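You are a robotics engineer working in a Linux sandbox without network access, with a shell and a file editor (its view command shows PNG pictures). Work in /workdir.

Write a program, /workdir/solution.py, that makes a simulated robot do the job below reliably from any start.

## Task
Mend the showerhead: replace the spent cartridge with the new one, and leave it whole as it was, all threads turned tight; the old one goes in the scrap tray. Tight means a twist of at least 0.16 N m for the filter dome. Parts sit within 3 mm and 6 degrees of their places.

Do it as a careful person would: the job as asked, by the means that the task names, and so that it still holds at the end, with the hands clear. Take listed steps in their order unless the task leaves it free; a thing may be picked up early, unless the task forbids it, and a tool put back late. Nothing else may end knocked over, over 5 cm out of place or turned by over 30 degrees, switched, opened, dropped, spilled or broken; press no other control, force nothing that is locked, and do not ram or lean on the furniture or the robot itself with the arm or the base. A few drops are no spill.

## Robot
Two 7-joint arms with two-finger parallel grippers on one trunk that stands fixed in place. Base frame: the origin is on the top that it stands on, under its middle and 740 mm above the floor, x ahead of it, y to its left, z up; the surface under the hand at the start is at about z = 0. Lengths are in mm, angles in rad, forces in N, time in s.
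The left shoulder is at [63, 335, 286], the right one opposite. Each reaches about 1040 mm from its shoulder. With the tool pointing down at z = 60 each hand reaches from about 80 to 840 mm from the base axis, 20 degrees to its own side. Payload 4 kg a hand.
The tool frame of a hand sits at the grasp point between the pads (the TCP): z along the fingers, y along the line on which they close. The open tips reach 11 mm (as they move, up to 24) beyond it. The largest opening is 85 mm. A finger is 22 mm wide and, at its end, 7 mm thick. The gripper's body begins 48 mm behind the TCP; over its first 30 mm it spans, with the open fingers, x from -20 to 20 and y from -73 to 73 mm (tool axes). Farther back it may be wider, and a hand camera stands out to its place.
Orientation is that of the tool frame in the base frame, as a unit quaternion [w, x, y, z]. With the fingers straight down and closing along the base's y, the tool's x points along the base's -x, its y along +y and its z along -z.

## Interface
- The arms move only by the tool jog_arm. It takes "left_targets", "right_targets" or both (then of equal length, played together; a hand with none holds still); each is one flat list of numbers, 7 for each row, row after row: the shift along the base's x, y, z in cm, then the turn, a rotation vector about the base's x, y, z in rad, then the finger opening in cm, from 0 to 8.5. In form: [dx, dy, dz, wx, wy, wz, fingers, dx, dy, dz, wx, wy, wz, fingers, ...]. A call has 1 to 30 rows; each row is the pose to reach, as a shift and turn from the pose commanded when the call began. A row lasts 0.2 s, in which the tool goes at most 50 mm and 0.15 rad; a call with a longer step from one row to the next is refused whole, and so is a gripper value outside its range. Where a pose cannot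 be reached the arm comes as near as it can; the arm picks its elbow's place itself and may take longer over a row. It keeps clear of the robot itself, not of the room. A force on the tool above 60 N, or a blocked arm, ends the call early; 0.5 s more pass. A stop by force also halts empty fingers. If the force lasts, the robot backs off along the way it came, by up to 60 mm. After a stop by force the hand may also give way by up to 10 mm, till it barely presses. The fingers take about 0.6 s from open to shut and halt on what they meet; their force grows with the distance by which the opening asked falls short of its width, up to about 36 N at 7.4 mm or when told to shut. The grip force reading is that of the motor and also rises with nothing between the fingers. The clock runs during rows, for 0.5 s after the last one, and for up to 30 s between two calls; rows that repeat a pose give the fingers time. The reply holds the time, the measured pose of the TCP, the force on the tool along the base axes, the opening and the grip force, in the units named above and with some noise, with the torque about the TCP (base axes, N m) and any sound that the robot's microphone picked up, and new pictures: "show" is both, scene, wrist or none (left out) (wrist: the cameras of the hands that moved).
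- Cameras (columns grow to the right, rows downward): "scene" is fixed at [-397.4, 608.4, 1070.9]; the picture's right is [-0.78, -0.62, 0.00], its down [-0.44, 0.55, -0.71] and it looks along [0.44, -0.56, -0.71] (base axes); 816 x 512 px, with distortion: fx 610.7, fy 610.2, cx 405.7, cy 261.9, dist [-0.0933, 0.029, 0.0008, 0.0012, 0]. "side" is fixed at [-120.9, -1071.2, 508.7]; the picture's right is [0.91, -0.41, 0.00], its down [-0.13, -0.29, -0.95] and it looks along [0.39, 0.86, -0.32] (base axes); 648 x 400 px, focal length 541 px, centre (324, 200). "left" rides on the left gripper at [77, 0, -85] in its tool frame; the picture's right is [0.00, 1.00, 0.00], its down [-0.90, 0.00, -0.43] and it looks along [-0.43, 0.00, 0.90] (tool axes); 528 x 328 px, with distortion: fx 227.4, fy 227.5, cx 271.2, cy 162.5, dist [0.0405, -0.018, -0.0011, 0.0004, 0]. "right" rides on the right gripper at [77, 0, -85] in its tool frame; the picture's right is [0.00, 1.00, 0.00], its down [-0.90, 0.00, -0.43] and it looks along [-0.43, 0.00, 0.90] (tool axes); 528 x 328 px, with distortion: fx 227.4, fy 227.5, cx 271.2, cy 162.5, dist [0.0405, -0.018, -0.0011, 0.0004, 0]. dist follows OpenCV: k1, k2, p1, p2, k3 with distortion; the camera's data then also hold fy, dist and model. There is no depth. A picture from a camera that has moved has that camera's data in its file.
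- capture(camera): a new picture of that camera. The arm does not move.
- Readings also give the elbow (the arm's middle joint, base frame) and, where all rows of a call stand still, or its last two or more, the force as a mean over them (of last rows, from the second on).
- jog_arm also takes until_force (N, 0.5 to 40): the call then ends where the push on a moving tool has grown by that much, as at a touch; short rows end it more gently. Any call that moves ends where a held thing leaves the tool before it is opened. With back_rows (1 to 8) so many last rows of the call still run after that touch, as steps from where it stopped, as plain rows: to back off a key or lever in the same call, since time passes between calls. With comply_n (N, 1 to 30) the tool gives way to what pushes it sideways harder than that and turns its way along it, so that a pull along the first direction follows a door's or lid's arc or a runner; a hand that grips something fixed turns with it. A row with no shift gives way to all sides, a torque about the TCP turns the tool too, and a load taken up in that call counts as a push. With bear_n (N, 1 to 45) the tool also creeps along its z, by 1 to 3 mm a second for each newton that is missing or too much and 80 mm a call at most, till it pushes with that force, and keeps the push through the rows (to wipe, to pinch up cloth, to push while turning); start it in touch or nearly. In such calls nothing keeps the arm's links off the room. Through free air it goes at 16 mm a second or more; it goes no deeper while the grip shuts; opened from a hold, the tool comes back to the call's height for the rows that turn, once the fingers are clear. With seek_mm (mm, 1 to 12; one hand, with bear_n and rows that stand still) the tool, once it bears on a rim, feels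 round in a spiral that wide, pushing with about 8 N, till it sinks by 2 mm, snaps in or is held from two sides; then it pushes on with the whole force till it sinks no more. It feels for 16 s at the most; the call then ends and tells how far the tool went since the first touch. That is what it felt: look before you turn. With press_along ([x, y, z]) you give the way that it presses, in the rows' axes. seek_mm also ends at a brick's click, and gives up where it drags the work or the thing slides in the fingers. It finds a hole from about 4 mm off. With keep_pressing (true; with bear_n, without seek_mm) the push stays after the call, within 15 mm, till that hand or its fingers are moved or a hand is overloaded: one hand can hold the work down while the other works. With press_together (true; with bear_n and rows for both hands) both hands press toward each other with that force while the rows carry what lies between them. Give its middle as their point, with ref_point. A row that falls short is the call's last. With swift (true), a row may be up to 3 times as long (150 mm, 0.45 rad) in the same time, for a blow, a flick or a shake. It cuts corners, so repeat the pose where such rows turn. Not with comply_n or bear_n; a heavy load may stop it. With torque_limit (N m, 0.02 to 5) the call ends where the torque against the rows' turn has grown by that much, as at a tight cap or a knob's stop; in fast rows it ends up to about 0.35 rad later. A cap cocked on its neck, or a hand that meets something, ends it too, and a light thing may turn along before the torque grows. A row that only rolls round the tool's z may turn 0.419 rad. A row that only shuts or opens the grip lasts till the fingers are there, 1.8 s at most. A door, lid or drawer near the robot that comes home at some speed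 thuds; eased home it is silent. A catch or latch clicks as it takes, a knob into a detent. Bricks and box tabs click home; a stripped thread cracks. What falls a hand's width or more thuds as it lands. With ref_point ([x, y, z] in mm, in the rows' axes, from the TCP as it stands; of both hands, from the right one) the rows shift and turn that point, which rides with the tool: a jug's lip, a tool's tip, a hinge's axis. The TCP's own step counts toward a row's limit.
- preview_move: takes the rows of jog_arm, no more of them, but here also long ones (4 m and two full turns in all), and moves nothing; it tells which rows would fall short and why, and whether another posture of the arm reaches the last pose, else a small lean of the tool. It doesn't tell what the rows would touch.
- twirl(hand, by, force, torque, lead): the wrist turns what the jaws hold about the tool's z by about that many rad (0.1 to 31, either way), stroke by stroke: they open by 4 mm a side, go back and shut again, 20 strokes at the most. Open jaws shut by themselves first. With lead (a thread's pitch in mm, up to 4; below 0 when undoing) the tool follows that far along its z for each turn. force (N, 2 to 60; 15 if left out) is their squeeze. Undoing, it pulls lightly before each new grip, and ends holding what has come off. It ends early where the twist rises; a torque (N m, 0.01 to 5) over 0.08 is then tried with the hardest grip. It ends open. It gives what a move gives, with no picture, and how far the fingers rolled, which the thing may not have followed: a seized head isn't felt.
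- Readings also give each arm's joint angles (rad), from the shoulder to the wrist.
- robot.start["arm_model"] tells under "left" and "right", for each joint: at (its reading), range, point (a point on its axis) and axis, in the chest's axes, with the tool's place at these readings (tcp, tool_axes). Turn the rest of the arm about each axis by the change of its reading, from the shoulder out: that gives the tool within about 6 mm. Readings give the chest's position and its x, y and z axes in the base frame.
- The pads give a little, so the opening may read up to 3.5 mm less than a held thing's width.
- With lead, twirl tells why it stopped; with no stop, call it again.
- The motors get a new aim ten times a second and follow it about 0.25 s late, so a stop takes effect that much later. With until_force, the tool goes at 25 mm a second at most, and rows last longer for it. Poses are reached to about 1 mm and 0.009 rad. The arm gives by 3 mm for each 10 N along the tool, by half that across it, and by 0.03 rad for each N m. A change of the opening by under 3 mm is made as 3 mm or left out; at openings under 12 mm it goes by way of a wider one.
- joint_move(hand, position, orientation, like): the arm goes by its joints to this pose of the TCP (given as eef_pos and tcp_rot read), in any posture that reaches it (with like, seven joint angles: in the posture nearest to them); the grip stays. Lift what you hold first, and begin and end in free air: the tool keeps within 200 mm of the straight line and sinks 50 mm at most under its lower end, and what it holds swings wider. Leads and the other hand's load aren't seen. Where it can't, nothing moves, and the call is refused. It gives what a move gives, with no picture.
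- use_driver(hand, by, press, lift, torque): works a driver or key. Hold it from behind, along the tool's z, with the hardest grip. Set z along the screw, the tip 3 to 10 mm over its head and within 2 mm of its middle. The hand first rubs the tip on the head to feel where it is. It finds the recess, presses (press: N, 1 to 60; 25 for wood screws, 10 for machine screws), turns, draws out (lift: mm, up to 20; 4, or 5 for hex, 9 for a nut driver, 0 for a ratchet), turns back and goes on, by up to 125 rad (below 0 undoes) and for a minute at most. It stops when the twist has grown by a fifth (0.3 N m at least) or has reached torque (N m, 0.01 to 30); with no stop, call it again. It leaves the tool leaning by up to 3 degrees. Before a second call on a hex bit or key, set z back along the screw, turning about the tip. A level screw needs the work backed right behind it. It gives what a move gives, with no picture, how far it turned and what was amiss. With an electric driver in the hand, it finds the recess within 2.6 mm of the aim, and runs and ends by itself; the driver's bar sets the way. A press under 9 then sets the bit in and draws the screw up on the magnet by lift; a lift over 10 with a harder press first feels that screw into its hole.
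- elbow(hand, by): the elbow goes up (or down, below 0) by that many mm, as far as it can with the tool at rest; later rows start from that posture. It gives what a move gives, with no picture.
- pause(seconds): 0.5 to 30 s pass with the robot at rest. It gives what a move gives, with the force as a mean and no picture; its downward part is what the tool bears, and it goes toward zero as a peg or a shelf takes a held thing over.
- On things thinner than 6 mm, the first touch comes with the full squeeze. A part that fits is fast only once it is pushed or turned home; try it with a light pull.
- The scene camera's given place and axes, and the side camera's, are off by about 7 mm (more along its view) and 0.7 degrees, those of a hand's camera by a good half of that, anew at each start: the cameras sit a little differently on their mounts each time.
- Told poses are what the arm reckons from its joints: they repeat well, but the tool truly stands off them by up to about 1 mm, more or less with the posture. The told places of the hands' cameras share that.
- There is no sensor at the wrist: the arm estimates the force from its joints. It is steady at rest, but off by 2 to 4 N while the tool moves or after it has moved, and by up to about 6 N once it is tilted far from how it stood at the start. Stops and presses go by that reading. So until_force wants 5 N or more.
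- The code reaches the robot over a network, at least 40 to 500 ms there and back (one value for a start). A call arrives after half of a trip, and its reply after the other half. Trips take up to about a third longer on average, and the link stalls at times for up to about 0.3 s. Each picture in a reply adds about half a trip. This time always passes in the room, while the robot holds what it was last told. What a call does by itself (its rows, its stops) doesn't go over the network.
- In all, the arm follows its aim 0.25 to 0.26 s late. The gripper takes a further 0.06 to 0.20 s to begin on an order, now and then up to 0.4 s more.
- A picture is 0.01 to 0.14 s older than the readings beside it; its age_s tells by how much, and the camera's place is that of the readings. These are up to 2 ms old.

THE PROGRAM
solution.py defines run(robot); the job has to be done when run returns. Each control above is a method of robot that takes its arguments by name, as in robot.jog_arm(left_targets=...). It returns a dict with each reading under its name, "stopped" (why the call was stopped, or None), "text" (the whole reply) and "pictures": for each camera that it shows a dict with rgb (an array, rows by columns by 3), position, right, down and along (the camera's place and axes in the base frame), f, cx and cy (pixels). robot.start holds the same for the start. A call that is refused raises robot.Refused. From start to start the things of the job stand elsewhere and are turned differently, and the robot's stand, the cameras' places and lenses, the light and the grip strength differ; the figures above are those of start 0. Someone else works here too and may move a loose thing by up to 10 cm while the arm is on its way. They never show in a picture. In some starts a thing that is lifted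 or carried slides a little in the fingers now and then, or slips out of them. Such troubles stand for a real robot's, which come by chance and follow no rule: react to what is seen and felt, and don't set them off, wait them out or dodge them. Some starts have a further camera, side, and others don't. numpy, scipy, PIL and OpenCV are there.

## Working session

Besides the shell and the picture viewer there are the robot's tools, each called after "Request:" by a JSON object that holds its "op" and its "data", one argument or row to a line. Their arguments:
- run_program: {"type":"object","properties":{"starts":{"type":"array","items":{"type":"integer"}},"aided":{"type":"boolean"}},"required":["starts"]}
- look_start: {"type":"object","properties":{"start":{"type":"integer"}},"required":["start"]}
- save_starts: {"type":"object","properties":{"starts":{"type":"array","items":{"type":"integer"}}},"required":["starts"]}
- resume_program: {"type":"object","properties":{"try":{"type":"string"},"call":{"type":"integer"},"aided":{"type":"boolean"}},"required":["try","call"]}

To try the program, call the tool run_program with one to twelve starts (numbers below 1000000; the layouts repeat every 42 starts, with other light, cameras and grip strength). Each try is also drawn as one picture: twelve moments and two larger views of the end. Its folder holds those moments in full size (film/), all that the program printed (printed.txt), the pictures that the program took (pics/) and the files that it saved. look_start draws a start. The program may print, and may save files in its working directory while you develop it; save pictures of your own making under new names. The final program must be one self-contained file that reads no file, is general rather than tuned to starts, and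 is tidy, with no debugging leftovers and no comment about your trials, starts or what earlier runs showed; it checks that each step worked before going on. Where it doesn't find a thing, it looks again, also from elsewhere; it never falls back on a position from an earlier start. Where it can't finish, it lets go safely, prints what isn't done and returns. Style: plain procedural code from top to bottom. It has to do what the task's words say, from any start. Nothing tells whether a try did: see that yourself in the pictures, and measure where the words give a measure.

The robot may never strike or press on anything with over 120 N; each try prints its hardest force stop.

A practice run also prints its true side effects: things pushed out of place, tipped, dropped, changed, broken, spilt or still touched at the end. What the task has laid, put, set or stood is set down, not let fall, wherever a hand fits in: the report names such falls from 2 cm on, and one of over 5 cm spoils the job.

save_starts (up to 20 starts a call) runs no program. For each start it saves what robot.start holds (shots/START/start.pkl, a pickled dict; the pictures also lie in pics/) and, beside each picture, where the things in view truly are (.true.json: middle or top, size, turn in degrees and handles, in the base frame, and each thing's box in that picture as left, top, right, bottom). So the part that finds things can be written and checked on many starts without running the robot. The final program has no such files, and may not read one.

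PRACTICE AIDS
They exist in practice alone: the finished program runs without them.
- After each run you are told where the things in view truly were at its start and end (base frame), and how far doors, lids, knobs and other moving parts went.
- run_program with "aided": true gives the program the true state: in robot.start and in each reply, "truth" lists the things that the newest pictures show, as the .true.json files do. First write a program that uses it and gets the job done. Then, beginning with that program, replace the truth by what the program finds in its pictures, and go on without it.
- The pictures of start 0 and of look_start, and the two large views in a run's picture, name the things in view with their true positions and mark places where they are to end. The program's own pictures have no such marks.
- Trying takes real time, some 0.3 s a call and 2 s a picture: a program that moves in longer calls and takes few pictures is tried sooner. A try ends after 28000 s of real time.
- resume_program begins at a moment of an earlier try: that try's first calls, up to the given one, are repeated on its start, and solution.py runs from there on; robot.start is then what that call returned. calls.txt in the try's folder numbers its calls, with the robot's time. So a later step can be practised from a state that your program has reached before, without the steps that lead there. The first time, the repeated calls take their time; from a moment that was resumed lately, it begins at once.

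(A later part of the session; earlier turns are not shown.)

View /workdir/runs/019_start49/film.png

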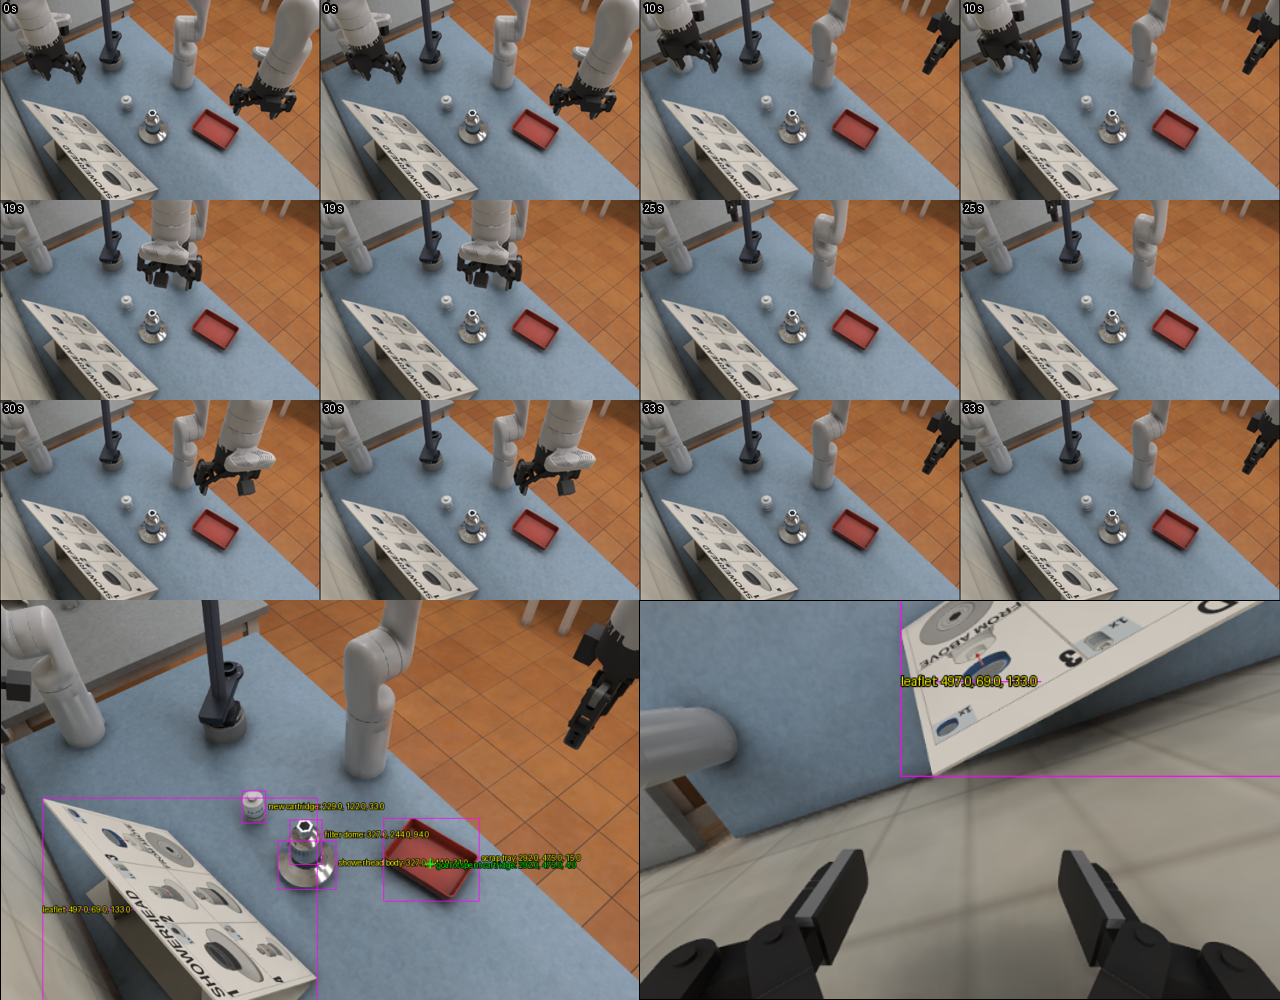

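```bash
cd /workdir && head -8 runs/019_start49/calls.txt; python3 -c "
import pickle,numpy as np
np.set_printoptions(suppress=True,precision=2,linewidth=200)
for s in range(42):
    st=pickle.load(open(f'shots/{s}/start.pkl','rb'))
    print(s,np.array(st['left_joint angles']),np.array(st['left_elbow']).round(),np.array(st['right_joint angles']),np.array(st['right_elbow']).round())
" | head -42
```

```text
1 1.1 s jog_arm
2 2.0 s jog_arm
3 10.2 s joint_move
4 13.7 s joint_move
5 14.7 s jog_arm
6 14.9 s capture
7 18.5 s jog_arm
8 18.8 s capture
0 [ 0.55  0.67 -0.57  0.81  0.35  1.74  2.18] [284. 200. 618.] [-0.43  0.42  0.37  1.4  -0.15  1.36 -2.33] [ 216. -409.  668.]
1 [ 0.78  0.6   0.05  0.84 -0.03  1.7   2.4 ] [232. 166. 633.] [-0.04  0.11  0.55  1.62 -0.06  1.43 -2.55] [ 108. -338.  704.]
2 [-0.67  0.58 -1.26  1.65  0.57  1.34  2.46] [232. 477. 641.] [ 0.08  0.33 -0.57  1.38  0.18  1.48  2.5 ] [ 194. -325.  685.]
3 [ 0.56  0.68 -0.56  0.79  0.35  1.74  2.18] [284. 195. 616.] [ 0.87  0.39  1.59  1.72 -0.39  1.44 -2.37] [ 176. -211.  673.]
4 [ 0.24  0.6  -0.46  1.12  0.25  1.48  2.5 ] [290. 281. 634.] [ 2.13 -0.55  1.3   1.76  0.53  1.54  2.26] [ 182. -508.  647.]
5 [ 0.59  0.45 -0.08  1.09  0.03  1.6   2.48] [215. 232. 665.] [ 0.33  0.52  1.01  1.36 -0.44  1.5  -2.49] [ 264. -268.  649.]
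6 [ 0.56  0.48 -0.17  1.05  0.08  1.62  2.43] [226. 231. 660.] [ 1.81 -0.72  1.17  1.77  0.65  1.67  2.47] [ 134. -593.  606.]
7 [ 0.    0.45  0.66  1.52 -0.29  1.27 -2.44] [248. 337. 662.] [ 0.94  0.47  0.05  1.2  -0.02  1.47  2.25] [ 178. -178.  660.]
8 [ 0.06  0.36 -0.56  1.59  0.2   1.24  2.48] [206. 327. 680.] [-0.67  0.53 -1.09  1.57  0.48  1.34  2.66] [ 216. -465.  653.]
9 [ 0.56  0.73 -0.14  0.86  0.1   1.56  2.48] [300. 187. 601.] [ 0.11  0.17  0.69  1.73 -0.11  1.28 -2.54] [ 134. -329.  700.]
10 [-0.01  0.34 -0.67  1.46  0.21  1.41  2.48] [196. 338. 684.] [-0.41  0.5  -1.01  1.44  0.42  1.43  2.54] [ 238. -416.  657.]
11 [ 0.01  0.18  0.53  1.72 -0.09  1.27 -2.6 ] [138. 335. 699.] [ 0.88  0.4   0.07  1.35 -0.03  1.39  2.33] [ 168. -207.  673.]
12 [ 0.72  0.84  0.07  0.62 -0.05  1.68  2.46] [300. 126. 565.] [-0.17  0.39  0.64  1.39 -0.23  1.44 -2.34] [ 218. -364.  674.]
13 [-0.04  0.2   0.56  1.69 -0.11  1.28 -2.52] [146. 340. 698.] [ 0.81  0.66 -0.    0.96  0.    1.52  2.33] [ 241. -146.  618.]
14 [-0.42  0.4   0.38  1.31 -0.14  1.46 -2.35] [208. 402. 673.] [ 0.91  0.44  0.04  1.22 -0.02  1.49  2.27] [ 175. -191.  666.]
15 [ 2.09 -0.82  1.43  1.75  0.81  1.54  2.4 ] [220. 589. 577.] [ 0.75  0.28  0.01  1.38 -0.    1.48  2.4 ] [ 148. -255.  690.]
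16 [ 0.37  0.19 -0.35  1.52  0.07  1.44  2.42] [135. 307. 699.] [-0.33  0.55 -0.97  1.47  0.46  1.36  2.48] [ 261. -407.  647.]
17 [ 0.9   0.64  0.29  0.79 -0.17  1.74  2.44] [221. 137. 623.] [-0.5   0.38  0.32  1.26 -0.12  1.52 -2.33] [ 194. -411.  676.]
18 [ 0.59  0.45 -0.08  1.1   0.04  1.6   2.48] [214. 234. 666.] [-0.    0.44  0.65  1.51 -0.28  1.28 -2.45] [ 244. -337.  664.]
19 [-0.52  0.38  0.29  1.44 -0.11  1.33 -2.33] [196. 414. 675.] [ 0.81  0.67 -0.02  1.06  0.01  1.41  2.32] [ 245. -145.  616.]
20 [ 0.36  0.18 -0.34  1.53  0.06  1.44  2.43] [130. 309. 700.] [ 0.41  0.57  0.89  1.39 -0.44  1.39 -2.66] [ 276. -245.  637.]
21 [ 0.63  0.57 -0.21  0.9   0.11  1.68  2.34] [246. 200. 640.] [-0.16  0.23  0.53  1.64 -0.12  1.3  -2.43] [ 158. -352.  694.]
22 [ 0.67  0.48 -0.01  1.03  0.    1.62  2.47] [217. 213. 658.] [ 0.7   0.47  1.44  1.7  -0.48  1.4  -2.33] [ 219. -211.  657.]
23 [-0.35  0.3   0.48  1.34 -0.14  1.53 -2.33] [180. 380. 686.] [ 0.86  0.42 -0.01  1.26  0.    1.46  2.27] [ 177. -202.  669.]
24 [ 0.94  0.47  0.06  1.05 -0.03  1.62  2.25] [177. 177. 660.] [ 0.48  0.33  1.09  1.67 -0.3   1.33 -2.48] [ 188. -272.  683.]
25 [ 0.9   0.64  0.29  0.79 -0.17  1.74  2.45] [221. 137. 624.] [ 0.81  0.19  1.3   1.61 -0.18  1.48 -2.64] [ 125. -276.  698.]
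26 [ 0.3   0.64 -0.42  1.09  0.25  1.47  2.47] [299. 263. 626.] [-0.64  0.51 -1.29  1.4   0.49  1.59  2.54] [ 213. -457.  657.]
27 [ 0.4   0.45 -0.36  1.13  0.15  1.59  2.41] [227. 266. 667.] [ 0.12  0.4   0.76  1.53 -0.28  1.32 -2.48] [ 226. -316.  672.]
28 [ 0.78  0.59  0.05  0.86 -0.03  1.7   2.4 ] [231. 170. 635.] [ 0.13  0.42  0.78  1.52 -0.3   1.32 -2.46] [ 235. -314.  668.]
29 [ 2.31 -0.63  1.41  1.8   0.62  1.48  2.14] [231. 502. 629.] [ 0.61  0.29 -0.15  1.56  0.04  1.29  2.37] [ 159. -267.  690.]
30 [-0.03  0.39  0.68  1.43 -0.25  1.41 -2.43] [225. 342. 673.] [0.86 0.41 0.   1.2  0.   1.53 2.29] [ 174. -207.  672.]
31 [ 0.5   0.59 -0.87  1.04  0.45  1.68  1.92] [268. 226. 637.] [ 0.07  0.26  0.69  1.64 -0.17  1.31 -2.49] [ 170. -330.  692.]
32 [-0.13  0.27  0.47  1.65 -0.13  1.25 -2.51] [173. 351. 691.] [ 0.81  0.64  0.02  0.9  -0.01  1.6   2.35] [ 238. -151.  623.]
33 [ 0.7   0.52  0.    0.98 -0.    1.64  2.44] [223. 199. 651.] [ 0.84  0.36  1.59  1.65 -0.36  1.5  -2.37] [ 173. -222.  677.]
34 [-0.39  0.34  0.36  1.52 -0.12  1.31 -2.38] [189. 389. 682.] [ 0.92  0.42  0.09  1.15 -0.04  1.58  2.31] [ 168. -198.  670.]
35 [ 0.96  0.47  0.08  1.05 -0.04  1.62  2.26] [175. 176. 660.] [-0.02  0.28  0.68  1.49 -0.17  1.43 -2.44] [ 179. -340.  689.]
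36 [ 0.78  0.56  0.1   0.91 -0.06  1.68  2.44] [224. 176. 642.] [ 0.38  0.21  0.87  1.67 -0.16  1.34 -2.62] [ 148. -303.  696.]
37 [ 0.78  0.6   0.05  0.84 -0.03  1.7   2.4 ] [232. 167. 634.] [ 0.17  0.33  0.72  1.71 -0.23  1.19 -2.53] [ 199. -313.  683.]
38 [ 0.55  0.47 -0.18  1.06  0.08  1.61  2.44] [225. 235. 661.] [ 0.25  0.38  0.94  1.4  -0.3   1.51 -2.47] [ 217. -298.  675.]
39 [ 0.08  0.24  0.82  1.52 -0.18  1.45 -2.39] [166. 329. 693.] [0.88 0.49 0.   1.45 0.   1.2  2.27] [ 190. -182.  658.]
40 [-0.55  0.38  0.26  1.45 -0.1   1.32 -2.33] [192. 416. 676.] [ 0.88  0.39  0.07  1.32 -0.03  1.42  2.33] [ 167. -209.  674.]
41 [ 0.59  0.77 -0.16  0.78  0.11  1.6   2.44] [306. 173. 589.] [-0.52  0.41  0.24  1.48 -0.1   1.26 -2.37] [ 205. -418.  671.]
```

```bash
cd /workdir
cat > t1.py <<'E'
import pickle,numpy as np,cv2,sys
def proj(pic,P):
    R=np.array([pic['right'],pic['down'],pic['along']]); c=(P-np.array(pic['position']))@R.T
    z=np.maximum(c[...,2],1e-3); x=c[...,0]/z; y=c[...,1]/z; r2=np.minimum(x*x+y*y,3); k1,k2,p1,p2,k3=pic['dist']
    f=1+k1*r2+k2*r2*r2
    return np.stack([pic['f']*(x*f+2*p1*x*y+p2*(r2+2*x*x))+pic['cx'],pic['fy']*(y*f+p1*(r2+2*y*y)+2*p2*x*y)+pic['cy']],-1)
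if __name__=='__main__':
    rows=[]
    for s in (42,44,47,51):
        L=pickle.load(open(f'runs/019_start{s}/log.pkl','rb'))
        row=[]
        for i,z in ((2,105),(3,105),(6,105),(7,105),(3,0)):
            xs=np.arange(-200,200,1.); X,Y=np.meshgrid(-xs,-xs,indexing='ij')
            uv=proj(L[i]['pic'],np.dstack([X,Y,0*X+z])).astype(np.float32)
            im=cv2.remap(L[i]['pic']['rgb'],uv[...,0],uv[...,1],cv2.INTER_CUBIC)
            im=(255*(im/255.)**0.6).astype(np.uint8)
            for g in range(0,400,50): im[g,::4]=(255,255,0); im[::4,g]=(255,255,0)
            row.append(im)
        rows.append(np.hstack(row))
    cv2.imwrite('v/a.png',np.vstack(rows)[...,::-1])
    L=pickle.load(open(f'runs/019_start47/log.pkl','rb'))
    ims=[l['pic']['rgb'] for l in L]+[L[0]['pic']['rgb']*0]
    cv2.imwrite('v/b.png',np.vstack([np.hstack(ims[i:i+4]) for i in (0,4,8)])[...,::-1])
E
python3 t1.py
```

```text
(no output)
```

View /workdir/v/a.png

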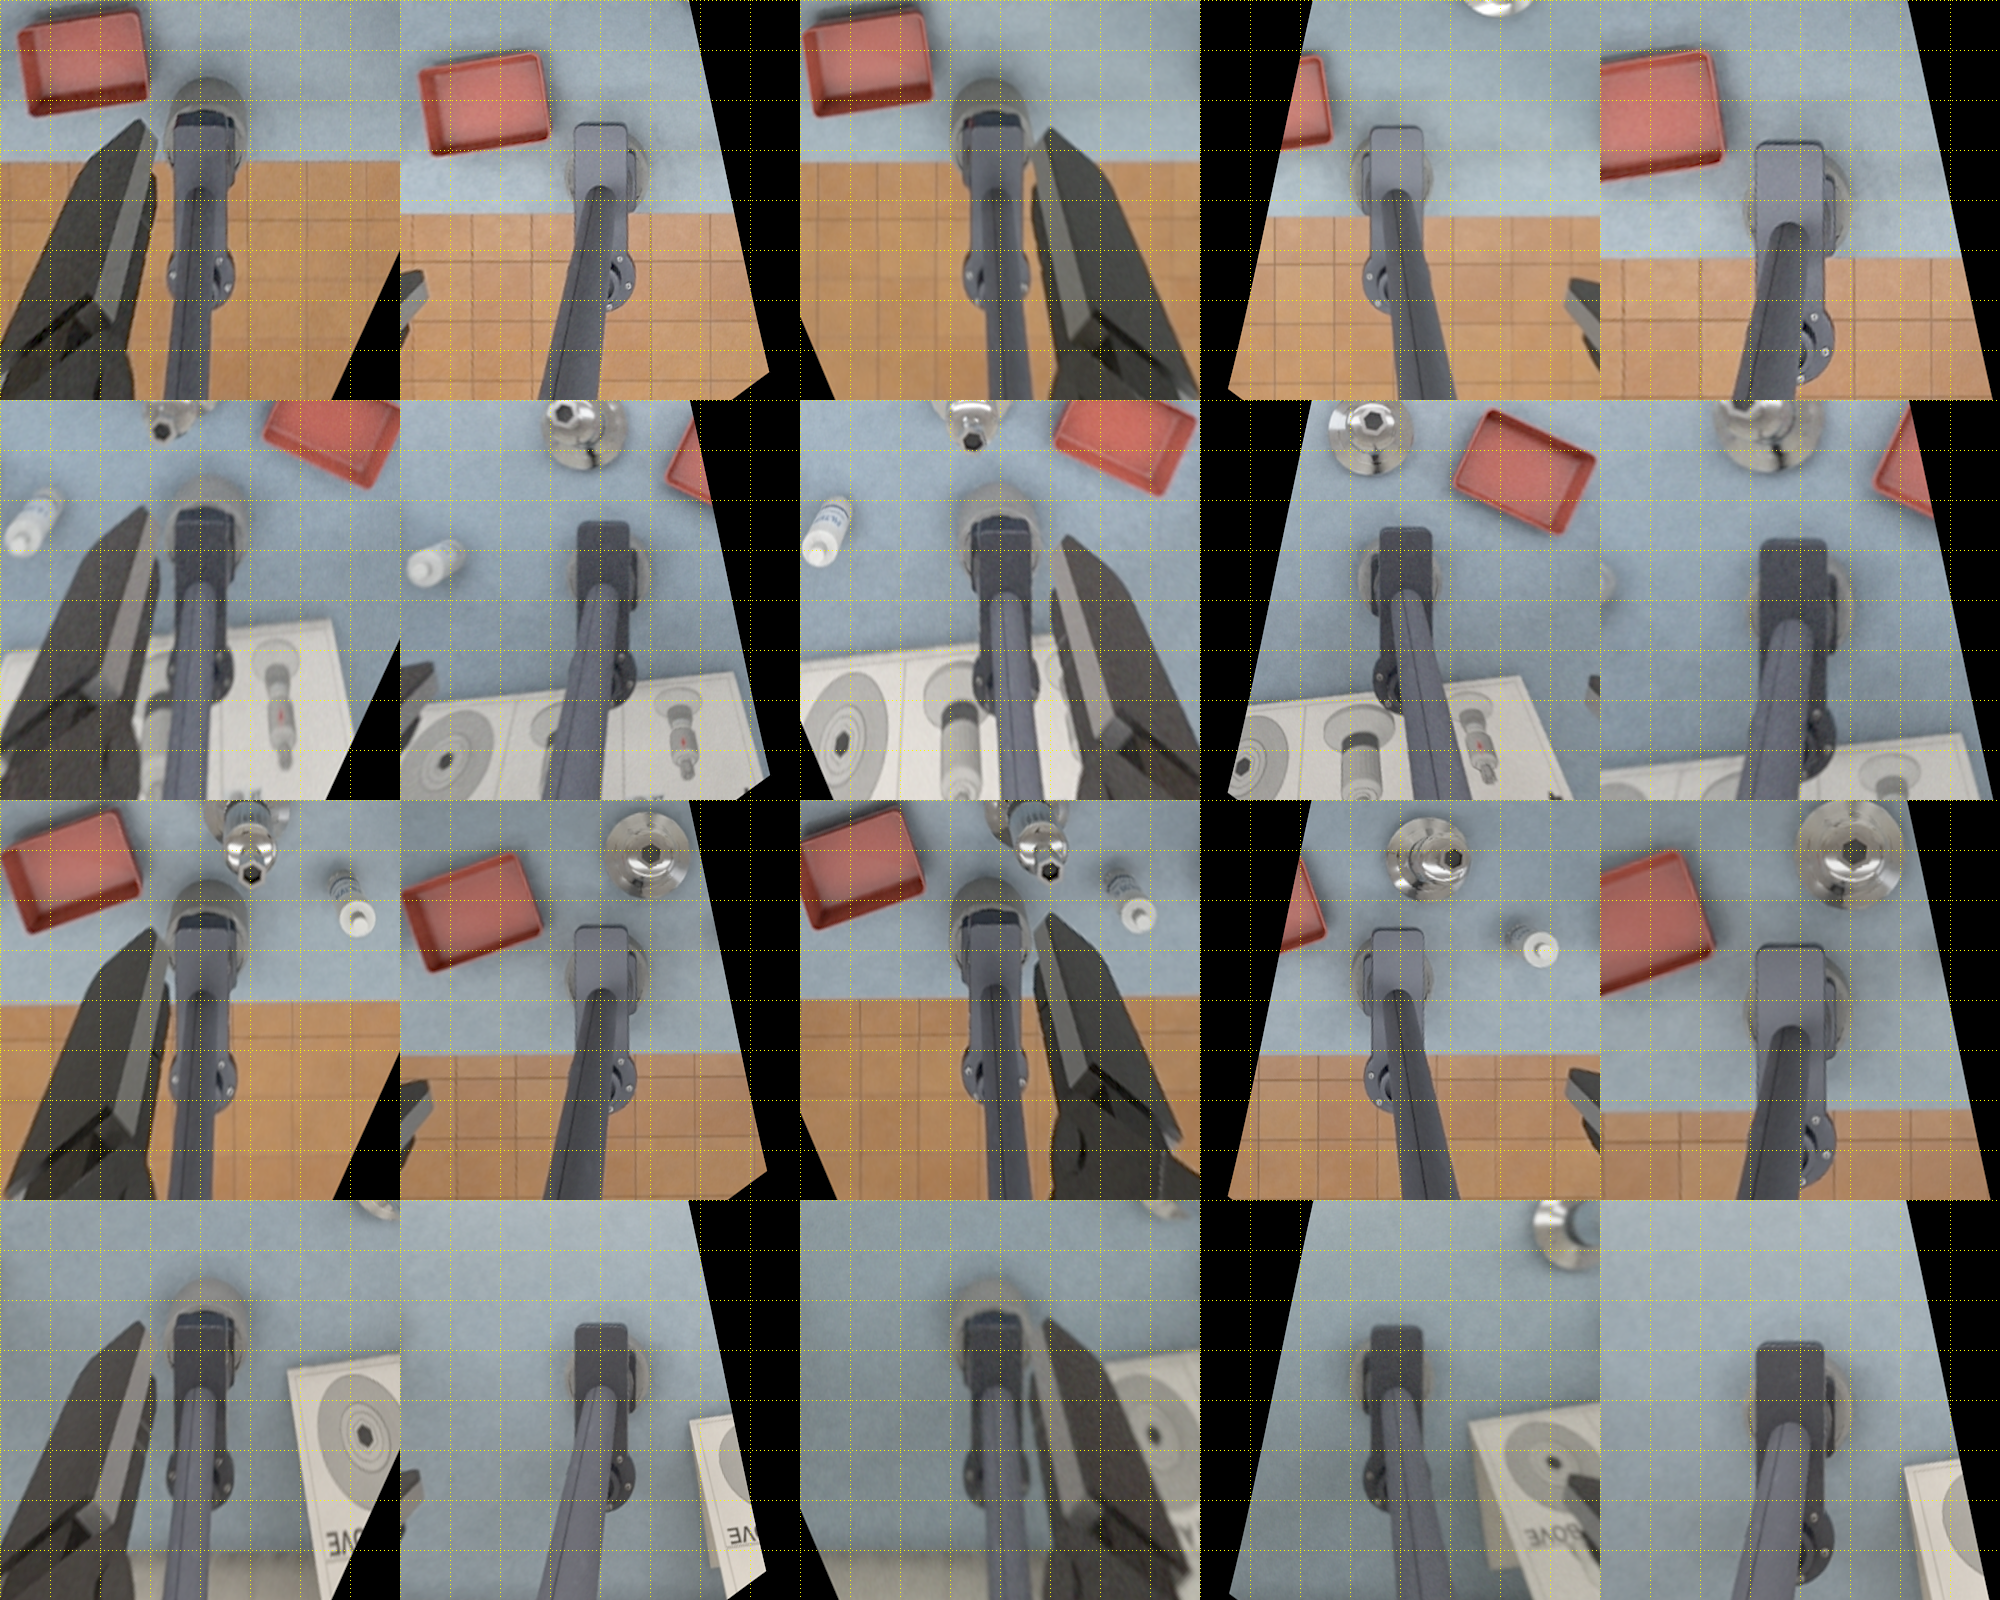

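```bash
cd /workdir
cat > t2.py <<'E'
import pickle,numpy as np,cv2
from t1 import proj
from scipy.spatial.transform import Rotation as Rot
def balls(w):
    h=w/2; tip=min(24,11+(85-w)/4)
    B=[]
    for s in (-1,1):
        B+=[(6,s*(h+4),tip-6,6),(-6,s*(h+4),tip-6,6),(0,s*(h+10),tip-32,14),(0,s*(h*.55+30),-50,20)]
    B+=[(0,0,-85,40),(0,0,-135,42),(0,0,-190,46),(0,0,-250,46),(0,0,-309,55),(80,0,-95,22)]
    return np.array(B,float)
tiles=[]
for s,cam,h in ((0,'side','right'),(7,'scene','left'),(13,'scene','left'),(3,'side','right'),(25,'scene','right'),(10,'side','right'),(15,'side','left'),(30,'side','left')):
    st=pickle.load(open(f'shots/{s}/start.pkl','rb')); pic=dict(st['pictures'][cam]); pic.setdefault('dist',[0]*5); pic.setdefault('fy',pic['f'])
    q=st[h+'_tcp_rot']; R=Rot.from_quat(q[1:]+q[:1]).as_matrix(); p=np.array(st[h+'_eef_pos'])
    c=proj(pic,p-R[:,2]*120); d=np.linalg.norm(p-pic['position']); k=500/(420*pic['f']/d)
    M=np.array([[k,0,250-k*c[0]],[0,k,250-k*c[1]]]); im=cv2.warpAffine(pic['rgb'],M,(500,500),flags=cv2.INTER_CUBIC)
    im=(255*(im/255.)**0.7).astype(np.uint8)
    for b in balls(85):
        P=p+R@b[:3]; u=proj(pic,P)*k+M[:,2]; cv2.circle(im,tuple(int(x) for x in u),int(b[3]*pic['f']/((P-pic['position'])@np.array(pic['along']))*k),(255,0,0) if b[0]>50 else (0,255,0),1)
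    tiles.append(im)
cv2.imwrite('v/a.png',np.vstack([np.hstack(tiles[:4]),np.hstack(tiles[4:])])[...,::-1])
E
python3 t2.py
```

```text
(no output)
```

View /workdir/v/a.png

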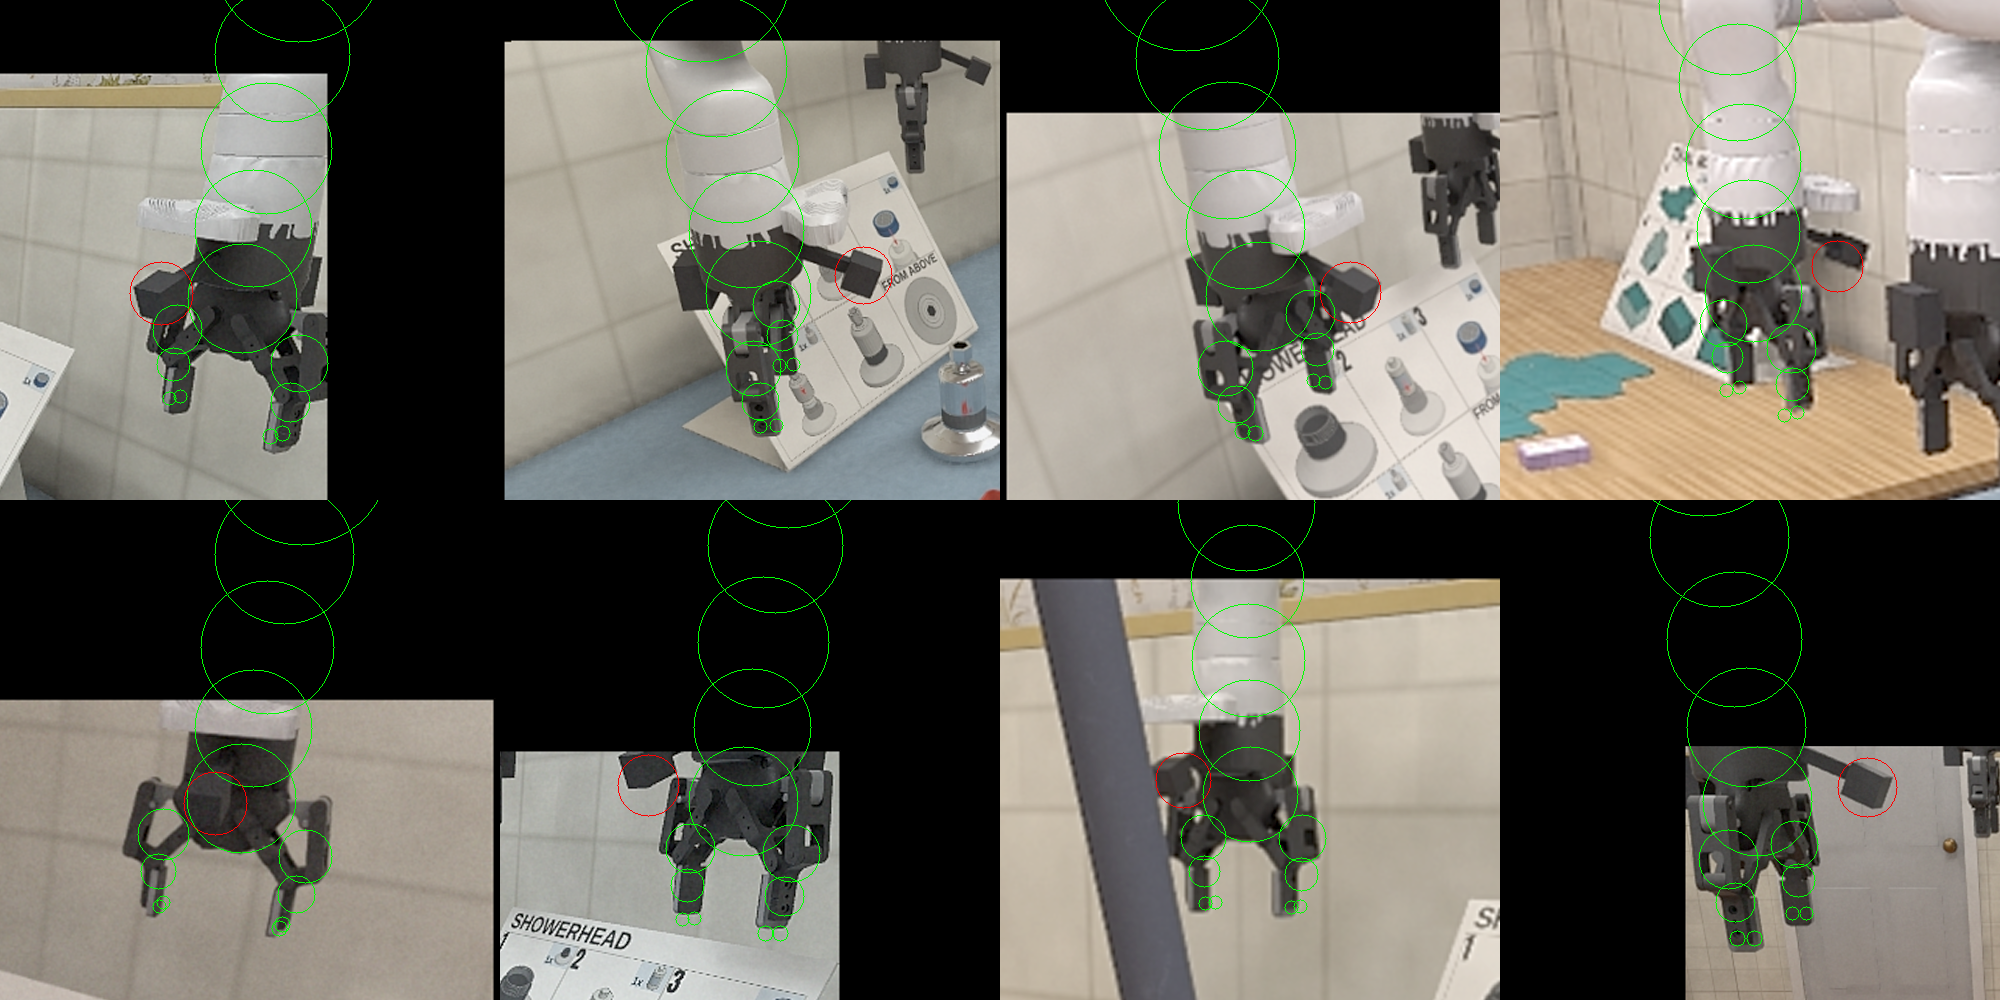

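```bash
cd /workdir
cat > t3.py <<'E'
import pickle,numpy as np,cv2,glob
from t1 import proj
np.set_printoptions(suppress=True,precision=2,linewidth=220)
def feats(rgb):
    f=np.log(cv2.GaussianBlur(rgb.astype(np.float32),(0,0),0.8)+8)
    return np.dstack([f[...,0]-f[...,2],f[...,1]-(f[...,0]+f[...,2])/2,f.mean(2)])
def samp(F,pic,P):
    uv=proj(pic,P); ok=(uv[:,0]>0)&(uv[:,0]<527)&(uv[:,1]>0)&(uv[:,1]<195)
    return F[uv[ok,1].astype(int),uv[ok,0].astype(int)]
def ring(c,r,z,n=40):
    a=np.linspace(0,6.28,n); return np.c_[c[0]+r*np.cos(a),c[1]+r*np.sin(a),0*a+z]
for d in sorted(glob.glob('runs/019*')):
    L=pickle.load(open(d+'/log.pkl','rb'))
    for h in ('left','right'):
        A={k:[] for k in ('tab','new','fl','tray','mast','floor')}; tabs=[]
        for l in L:
            if l['hand']!=h: continue
            F=feats(l['pic']['rgb']); top=F[:195].reshape(-1,3); t=np.median(top[(top[:,0]<-0.15)&(top[:,2]>4)],0); tabs.append(t)
            T={t['name']:t for t in l['truth']}; G=F-t; p=l['pic']
            if 'showerhead body' in T: c=T['showerhead body']['centre']; A['tab'].append(samp(G,p,ring(c,66,0))); A['fl'].append(samp(G,p,ring(c,46,10)))
            if 'new cartridge' in T: c=T['new cartridge']['centre']; A['new']+= [samp(G,p,ring(c,8,z)) for z in (15,30,50)]
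            if 'scrap tray' in T: A['tray'].append(samp(G,p,ring(T['scrap tray']['centre'],35,10)))
            A['mast'].append(samp(G,p,ring([45,0],12,105)))
        if not tabs: continue
        s=f"{d[-2:]}{h[0]} {np.mean(tabs,0)}+-{np.std(tabs,0)}"
        for k in ('tab','new','fl','tray','mast'):
            v=np.vstack(A[k]) if A[k] else []
            if len(v): q=np.percentile(v,[10,50,90],axis=0); s+=f" {k} a{q[0,0]:.2f}/{q[1,0]:.2f}/{q[2,0]:.2f} b{q[1,1]:.2f} L{q[1,2]:.1f}"
        print(s)
E
python3 t3.py
```

```text
42l [-0.21  0.03  4.79]+-[0.01 0.   0.04] tab a-0.01/0.01/0.22 b-0.00 L-0.1 new a0.22/0.25/0.27 b-0.01 L0.2 fl a0.21/0.30/0.37 b-0.01 L-0.0 tray a1.01/1.07/1.27 b-0.34 L-0.2 mast a0.05/0.06/0.07 b-0.06 L-0.2
42r [-0.21  0.04  4.87]+-[0.01 0.   0.01] tab a-0.01/0.01/0.23 b-0.00 L-0.1 new a0.23/0.25/0.26 b-0.01 L0.3 fl a0.22/0.30/0.37 b-0.01 L-0.0 tray a0.99/1.01/1.02 b-0.32 L-0.2 mast a0.05/0.06/0.07 b-0.06 L-0.2
43l [-0.31  0.02  4.93]+-[0.01 0.   0.08] tab a-0.02/0.03/0.29 b-0.00 L-0.1 new a0.12/0.23/0.26 b-0.01 L0.1 fl a0.21/0.30/0.37 b-0.01 L-0.1 tray a0.97/1.20/1.29 b-0.38 L-0.5 mast a0.07/0.08/0.11 b-0.07 L-1.1
43r [-0.32  0.03  4.96]+-[0.01 0.   0.06] tab a-0.02/-0.00/0.08 b-0.00 L-0.1 new a0.19/0.25/0.26 b-0.01 L0.3 fl a0.27/0.30/0.38 b-0.02 L-0.1 tray a1.03/1.10/1.23 b-0.36 L-0.3 mast a0.07/0.09/0.11 b-0.07 L-1.0
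44l [-0.26  0.02  4.86]+-[0.01 0.   0.04] tab a-0.02/-0.00/0.03 b-0.00 L-0.0 new a0.18/0.23/0.25 b-0.01 L0.3 fl a0.24/0.31/0.38 b-0.02 L-0.1 tray a1.07/1.08/1.09 b-0.34 L-0.3 mast a0.04/0.09/0.12 b-0.07 L-1.1
44r [-0.24  0.02  4.9 ]+-[0.01 0.   0.08] tab a-0.02/0.01/0.24 b-0.00 L-0.0 new a0.09/0.22/0.27 b-0.01 L0.3 fl a0.17/0.29/0.37 b-0.02 L-0.1 tray a1.06/1.15/1.35 b-0.37 L-0.5 mast a0.08/0.11/0.14 b-0.07 L-1.2
45l [-0.19  0.01  5.19]+-[0.01 0.   0.04] tab a-0.03/0.00/0.21 b0.00 L-0.1 new a0.19/0.22/0.25 b-0.01 L0.3 fl a0.19/0.27/0.32 b-0.01 L-0.1 tray a0.98/1.02/1.08 b-0.33 L-0.3 mast a0.08/0.09/0.11 b-0.06 L-1.2
45r [-0.23  0.02  5.15]+-[0.01 0.   0.04] tab a-0.03/-0.01/0.02 b0.00 L-0.1 new a0.22/0.23/0.25 b-0.01 L0.3 fl a0.21/0.25/0.32 b-0.01 L-0.0 tray a1.18/1.24/1.32 b-0.37 L-0.6 mast a0.06/0.08/0.11 b-0.06 L-1.1
46l [-0.27  0.02  4.83]+-[0.01 0.   0.06] tab a-0.02/0.01/0.22 b-0.00 L-0.1 new a0.16/0.24/0.26 b-0.01 L0.2 fl a0.21/0.29/0.37 b-0.01 L-0.0 tray a0.97/1.10/1.26 b-0.35 L-0.4 mast a0.05/0.06/0.07 b-0.06 L-0.2
46r [-0.28  0.03  4.93]+-[0.01 0.   0.04] tab a-0.03/0.01/0.14 b-0.01 L-0.1 new a0.19/0.23/0.24 b-0.00 L0.3 fl a0.12/0.28/0.37 b-0.01 L-0.1 tray a0.92/0.99/1.12 b-0.32 L-0.3 mast a0.03/0.04/0.06 b-0.06 L-0.2
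47l [-0.2   0.03  4.69]+-[0.01 0.   0.05] tab a-0.01/0.01/0.22 b-0.00 L-0.1 new a0.09/0.23/0.25 b-0.01 L0.2 fl a0.21/0.30/0.36 b-0.01 L-0.0 tray a0.98/1.09/1.23 b-0.35 L-0.3 mast a0.05/0.06/0.08 b-0.06 L-0.2
47r [-0.22  0.02  4.72]+-[0.01 0.   0.03] tab a-0.02/0.01/0.04 b-0.00 L-0.1 new a0.20/0.23/0.25 b-0.01 L0.4 fl a0.20/0.30/0.36 b-0.01 L-0.1 tray a0.98/0.99/1.01 b-0.32 L-0.2 mast a0.05/0.05/0.06 b-0.06 L-0.2
48l [-0.37  0.01  4.81]+-[0.01 0.   0.03] tab a-0.02/0.01/0.22 b-0.00 L-0.1 new a0.19/0.25/0.26 b-0.01 L0.3 fl a0.24/0.32/0.37 b-0.01 L-0.0 tray a0.99/1.12/1.28 b-0.36 L-0.4 mast a0.04/0.05/0.09 b-0.07 L-0.2
48r [-0.3  -0.    4.79]+-[0.   0.   0.03] tab a-0.02/0.01/0.27 b-0.00 L-0.1 new a0.07/0.19/0.24 b-0.01 L0.1 fl a0.27/0.33/0.39 b-0.01 L-0.0 tray a0.90/1.00/1.07 b-0.33 L-0.3 mast a0.04/0.06/0.09 b-0.07 L-0.2
49l [-0.19  0.01  4.84]+-[0.01 0.   0.04] tab a-0.02/0.00/0.19 b-0.00 L-0.1 new a0.20/0.24/0.25 b-0.01 L0.2 fl a0.06/0.28/0.37 b-0.01 L-0.1 tray a0.94/1.08/1.31 b-0.35 L-0.4 mast a0.05/0.06/0.08 b-0.06 L-0.6
50l [-0.31  0.03  4.8 ]+-[0.01 0.   0.02] tab a-0.01/0.01/0.22 b-0.00 L-0.1 new a0.23/0.25/0.27 b-0.01 L0.2 fl a0.22/0.30/0.36 b-0.01 L-0.0 tray a0.94/1.06/1.29 b-0.34 L-0.4 mast a0.05/0.06/0.07 b-0.06 L-0.2
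50r [-0.24  0.02  4.93]+-[0.01 0.   0.04] tab a-0.01/0.01/0.06 b-0.00 L-0.1 new a0.22/0.24/0.25 b-0.01 L0.3 fl a0.19/0.31/0.36 b-0.01 L-0.1 tray a0.96/0.99/1.03 b-0.32 L-0.3 mast a0.05/0.06/0.07 b-0.06 L-0.2
51l [-0.17  0.03  4.91]+-[0.01 0.   0.07] tab a-0.00/0.01/0.27 b-0.00 L-0.1 new a0.18/0.25/0.27 b-0.01 L0.3 fl a0.19/0.30/0.38 b-0.02 L-0.1 tray a1.24/1.26/1.33 b-0.38 L-0.4 mast a0.10/0.11/0.13 b-0.06 L-1.1
51r [-0.19  0.04  4.8 ]+-[0.01 0.   0.05] tab a-0.01/-0.00/0.03 b-0.00 L-0.1 new a0.06/0.26/0.27 b-0.01 L0.3 fl a0.19/0.27/0.36 b-0.03 L-0.1 tray a1.07/1.18/1.27 b-0.36 L-0.3 mast a0.09/0.10/0.13 b-0.06 L-1.1
52l [-0.16  0.01  5.03]+-[0.   0.   0.07] tab a0.01/0.04/0.19 b-0.01 L-0.0 new a0.16/0.23/0.25 b-0.01 L0.3 fl a0.08/0.27/0.36 b-0.01 L-0.0 tray a0.92/1.09/1.30 b-0.34 L-0.4 mast a0.06/0.07/0.08 b-0.07 L-0.1
52r [nan nan nan]+-[nan nan nan] tab anan/nan/nan bnan Lnan new anan/nan/nan bnan Lnan fl anan/nan/nan bnan Lnan tray a1.22/1.25/1.29 b-0.27 L0.4 mast anan/nan/nan bnan Lnan
53l [-0.46  0.04  4.82]+-[0.02 0.   0.03] tab a-0.03/-0.01/0.08 b-0.00 L-0.1 new a0.14/0.22/0.23 b-0.01 L0.4 fl a0.22/0.29/0.33 b-0.02 L0.1 tray a1.00/1.28/1.36 b-0.39 L-0.4 mast a0.05/0.06/0.09 b-0.06 L-1.0
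53r [-0.34  0.03  4.82]+-[0.02 0.   0.05] tab a-0.03/-0.00/0.19 b-0.00 L-0.1 new a0.20/0.25/0.27 b-0.01 L0.3 fl a0.23/0.31/0.36 b-0.02 L-0.1 tray a0.96/1.10/1.32 b-0.36 L-0.4 mast a0.05/0.09/0.15 b-0.07 L-1.2
numpy/_core/fromnumeric.py:3860: RuntimeWarning: Mean of empty slice.
  return _methods._mean(a, axis=axis, dtype=dtype,
numpy/_core/_methods.py:136: RuntimeWarning: invalid value encountered in divide
  ret = um.true_divide(
```

```bash
cd /workdir
cat > t4.py <<'E'
import pickle,numpy as np,cv2,glob
from t1 import proj
from scipy.optimize import least_squares
from scipy.ndimage import map_coordinates, gaussian_filter1d
from scipy.spatial.transform import Rotation as Rot
np.set_printoptions(suppress=True,precision=2,linewidth=220)
def warm(rgb):
    f=rgb.astype(np.float32); a=np.log(f[...,0]+8)-np.log(f[...,2]+8); top=a[:195].ravel(); s=np.percentile(top,15); t=np.median(top[abs(top-s)<0.08])
    return f[...,0]+8-np.exp(t)*(f[...,2]+8)
def rays(pic,uv):
    K=np.array([[pic['f'],0,pic['cx']],[0,pic['fy'],pic['cy']],[0,0,1]])
    n=cv2.undistortPoints(uv.reshape(-1,1,2).astype(np.float64),K,np.array(pic['dist'],float)).reshape(-1,2)
    return np.c_[n,np.ones(len(n))]
def edge(pic,W,c,r,z,reach,sign):
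    a=np.linspace(0,2*np.pi,72,endpoint=False); o=np.linspace(-reach,reach,int(reach*8)+1)
    d=np.c_[np.cos(a),np.sin(a),0*a]; P=np.array([c[0],c[1],z])+(r+o)[None,:,None]*d[:,None]
    uv=proj(pic,P); pr=map_coordinates(W,[uv[...,1],uv[...,0]],order=1); g=-sign*gaussian_filter1d(gaussian_filter1d(pr,3,axis=1,order=1),0.7,axis=0,mode='wrap')
    k=g.argmax(1); i=np.arange(72); ok=(k>0)&(k<len(o)-1)&(g[i,k]>0.4*np.median(g[i,k]))
    return uv[i,k][ok]
def mounted(pic,m):
    R=np.array([pic['right'],pic['down'],pic['along']]).T
    return np.array(pic['position'])+R@m[:3], R@Rot.from_rotvec(m[3:]).as_matrix()
def ground(pic,m,ray,z):
    p,R=mounted(pic,m); d=ray@R.T; return (p+d*((z-p[2])/d[:,2])[:,None])[:,:2]
if __name__=='__main__':
  tiles=[]
  for d in sorted(glob.glob('runs/019*')):
    L=[l for l in pickle.load(open(d+'/log.pkl','rb')) if l['tag']=='body']
    if not L: continue
    c=np.array([t for t in L[0]['truth'] if t['name']=='showerhead body'][0]['centre'][:2])
    m=np.zeros(6); geo=[55,8,10,135]; xy=c.copy()
    for reach in (7,3,2):
        obs=[]
        for l in L:
            p,R=mounted(l['pic'],m); pic=dict(l['pic'],position=p,right=R[:,0],down=R[:,1],along=R[:,2]); W=warm(pic['rgb'])
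            e0=edge(pic,W,xy,geo[0],geo[1],reach,1); e1=edge(pic,np.log(pic['rgb'].mean(2)+20),xy,geo[2],geo[3],min(reach,5),-1)
            obs.append((l['pic'],rays(pic,e0),rays(pic,e1),e0,e1))
        def res(x):
            o=[x[:3]/3,x[3:6]/0.006]
            for pic,r0,r1,_,_ in obs:
                o+=[(np.linalg.norm(ground(pic,x[:6],r0,x[8])-x[6:8],axis=1)-55)/0.7,(np.linalg.norm(ground(pic,x[:6],r1,135)-x[6:8],axis=1)-x[9])/0.7]
            return np.concatenate(o)
        s=least_squares(res,np.r_[m,xy,geo[1],geo[2]],loss='cauchy',x_scale=[1,1,1,.003,.003,.003,1,1,1,1]); x=s.x; m=x[:6]; xy=x[6:8]; geo=[55,x[8],x[9],135]
    print(d[-2:],m[:3],np.degrees(m[3:]),xy-c,x[8:],np.median(abs(s.fun))*0.7)
    im=cv2.resize(L[0]['pic']['rgb'],None,fx=3,fy=3,interpolation=cv2.INTER_CUBIC)
    for u in np.vstack(obs[0][3:]): cv2.circle(im,(int(u[0]*3+1.5),int(u[1]*3+1.5)),1,(255,0,0),-1)
    tiles.append(im[180:680,610:1010])
  cv2.imwrite('v/a.png',np.hstack(tiles[:5])[...,::-1])
E
python3 t4.py
```

```text
42 [ 1.67  1.01 -1.53] [0.1  0.27 0.05] [-0.74  0.76] [8.86 8.59] 0.2507396632007959
43 [1.96 1.69 3.15] [0.08 0.12 0.03] [-0.8  -0.07] [8.51 8.28] 0.24579897137313012
44 [ 0.47  0.03 -4.53] [ 0.99  0.04 -0.01] [-0.24 -0.04] [6.67 8.43] 0.24998981398794662
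45 [-2.35  2.75 -1.41] [ 0.65 -0.13 -0.01] [ 0.42 -0.2 ] [7.15 8.39] 0.24224930941640466
46 [ 2.44  9.16 -2.47] [1.47 0.18 0.04] [0.15 1.03] [4.75 7.78] 0.24385697265307102
47 [-1.43  1.27 -1.87] [0.15 0.18 0.1 ] [0.96 0.24] [10.53  8.63] 0.24976119399331154
48 [ 2.39  0.37 -4.86] [0.04 0.38 0.06] [0.48 0.22] [8.8  8.27] 0.24530957786836716
50 [-2.4  -0.89  3.7 ] [0.07 0.35 0.1 ] [ 0.64 -0.23] [11.39  8.33] 0.251941808679085
51 [ 1.74  0.63 -2.54] [ 0.14 -0.03 -0.02] [-0.59  0.14] [9.15 8.53] 0.2436979229772227Traceback (most recent call last):
  File "/workdir/t4.py", line 37, in <module>
    obs.append((l['pic'],rays(pic,e0),rays(pic,e1),e0,e1))
                                      ~~~~^^^^^^^^
  File "/workdir/t4.py", line 12, in rays
    n=cv2.undistortPoints(uv.reshape(-1,1,2).astype(np.float64),K,np.array(pic['dist'],float)).reshape(-1,2)
      ~~~~~~~~~~~~~~~~~~~^^^^^^^^^^^^^^^^^^^^^^^^^^^^^^^^^^^^^^^^^^^^^^^^^^^^^^^^^^^^^^^^^^^^^
cv2.error: OpenCV(4.12.0) /io/opencv/modules/calib3d/src/undistort.dispatch.cpp:347: error: (-215:Assertion failed) CV_IS_MAT(_src) && CV_IS_MAT(_dst) && (_src->rows == 1 || _src->cols == 1) && (_dst->rows == 1 || _dst->cols == 1) && _src->cols + _src->rows - 1 == _dst->rows + _dst->cols - 1 && (CV_MAT_TYPE(_src->type) == CV_32FC2 || CV_MAT_TYPE(_src->type) == CV_64FC2) && (CV_MAT_TYPE(_dst->type) == CV_32FC2 || CV_MAT_TYPE(_dst->type) == CV_64FC2) in function 'cvUndistortPointsInternal'
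```

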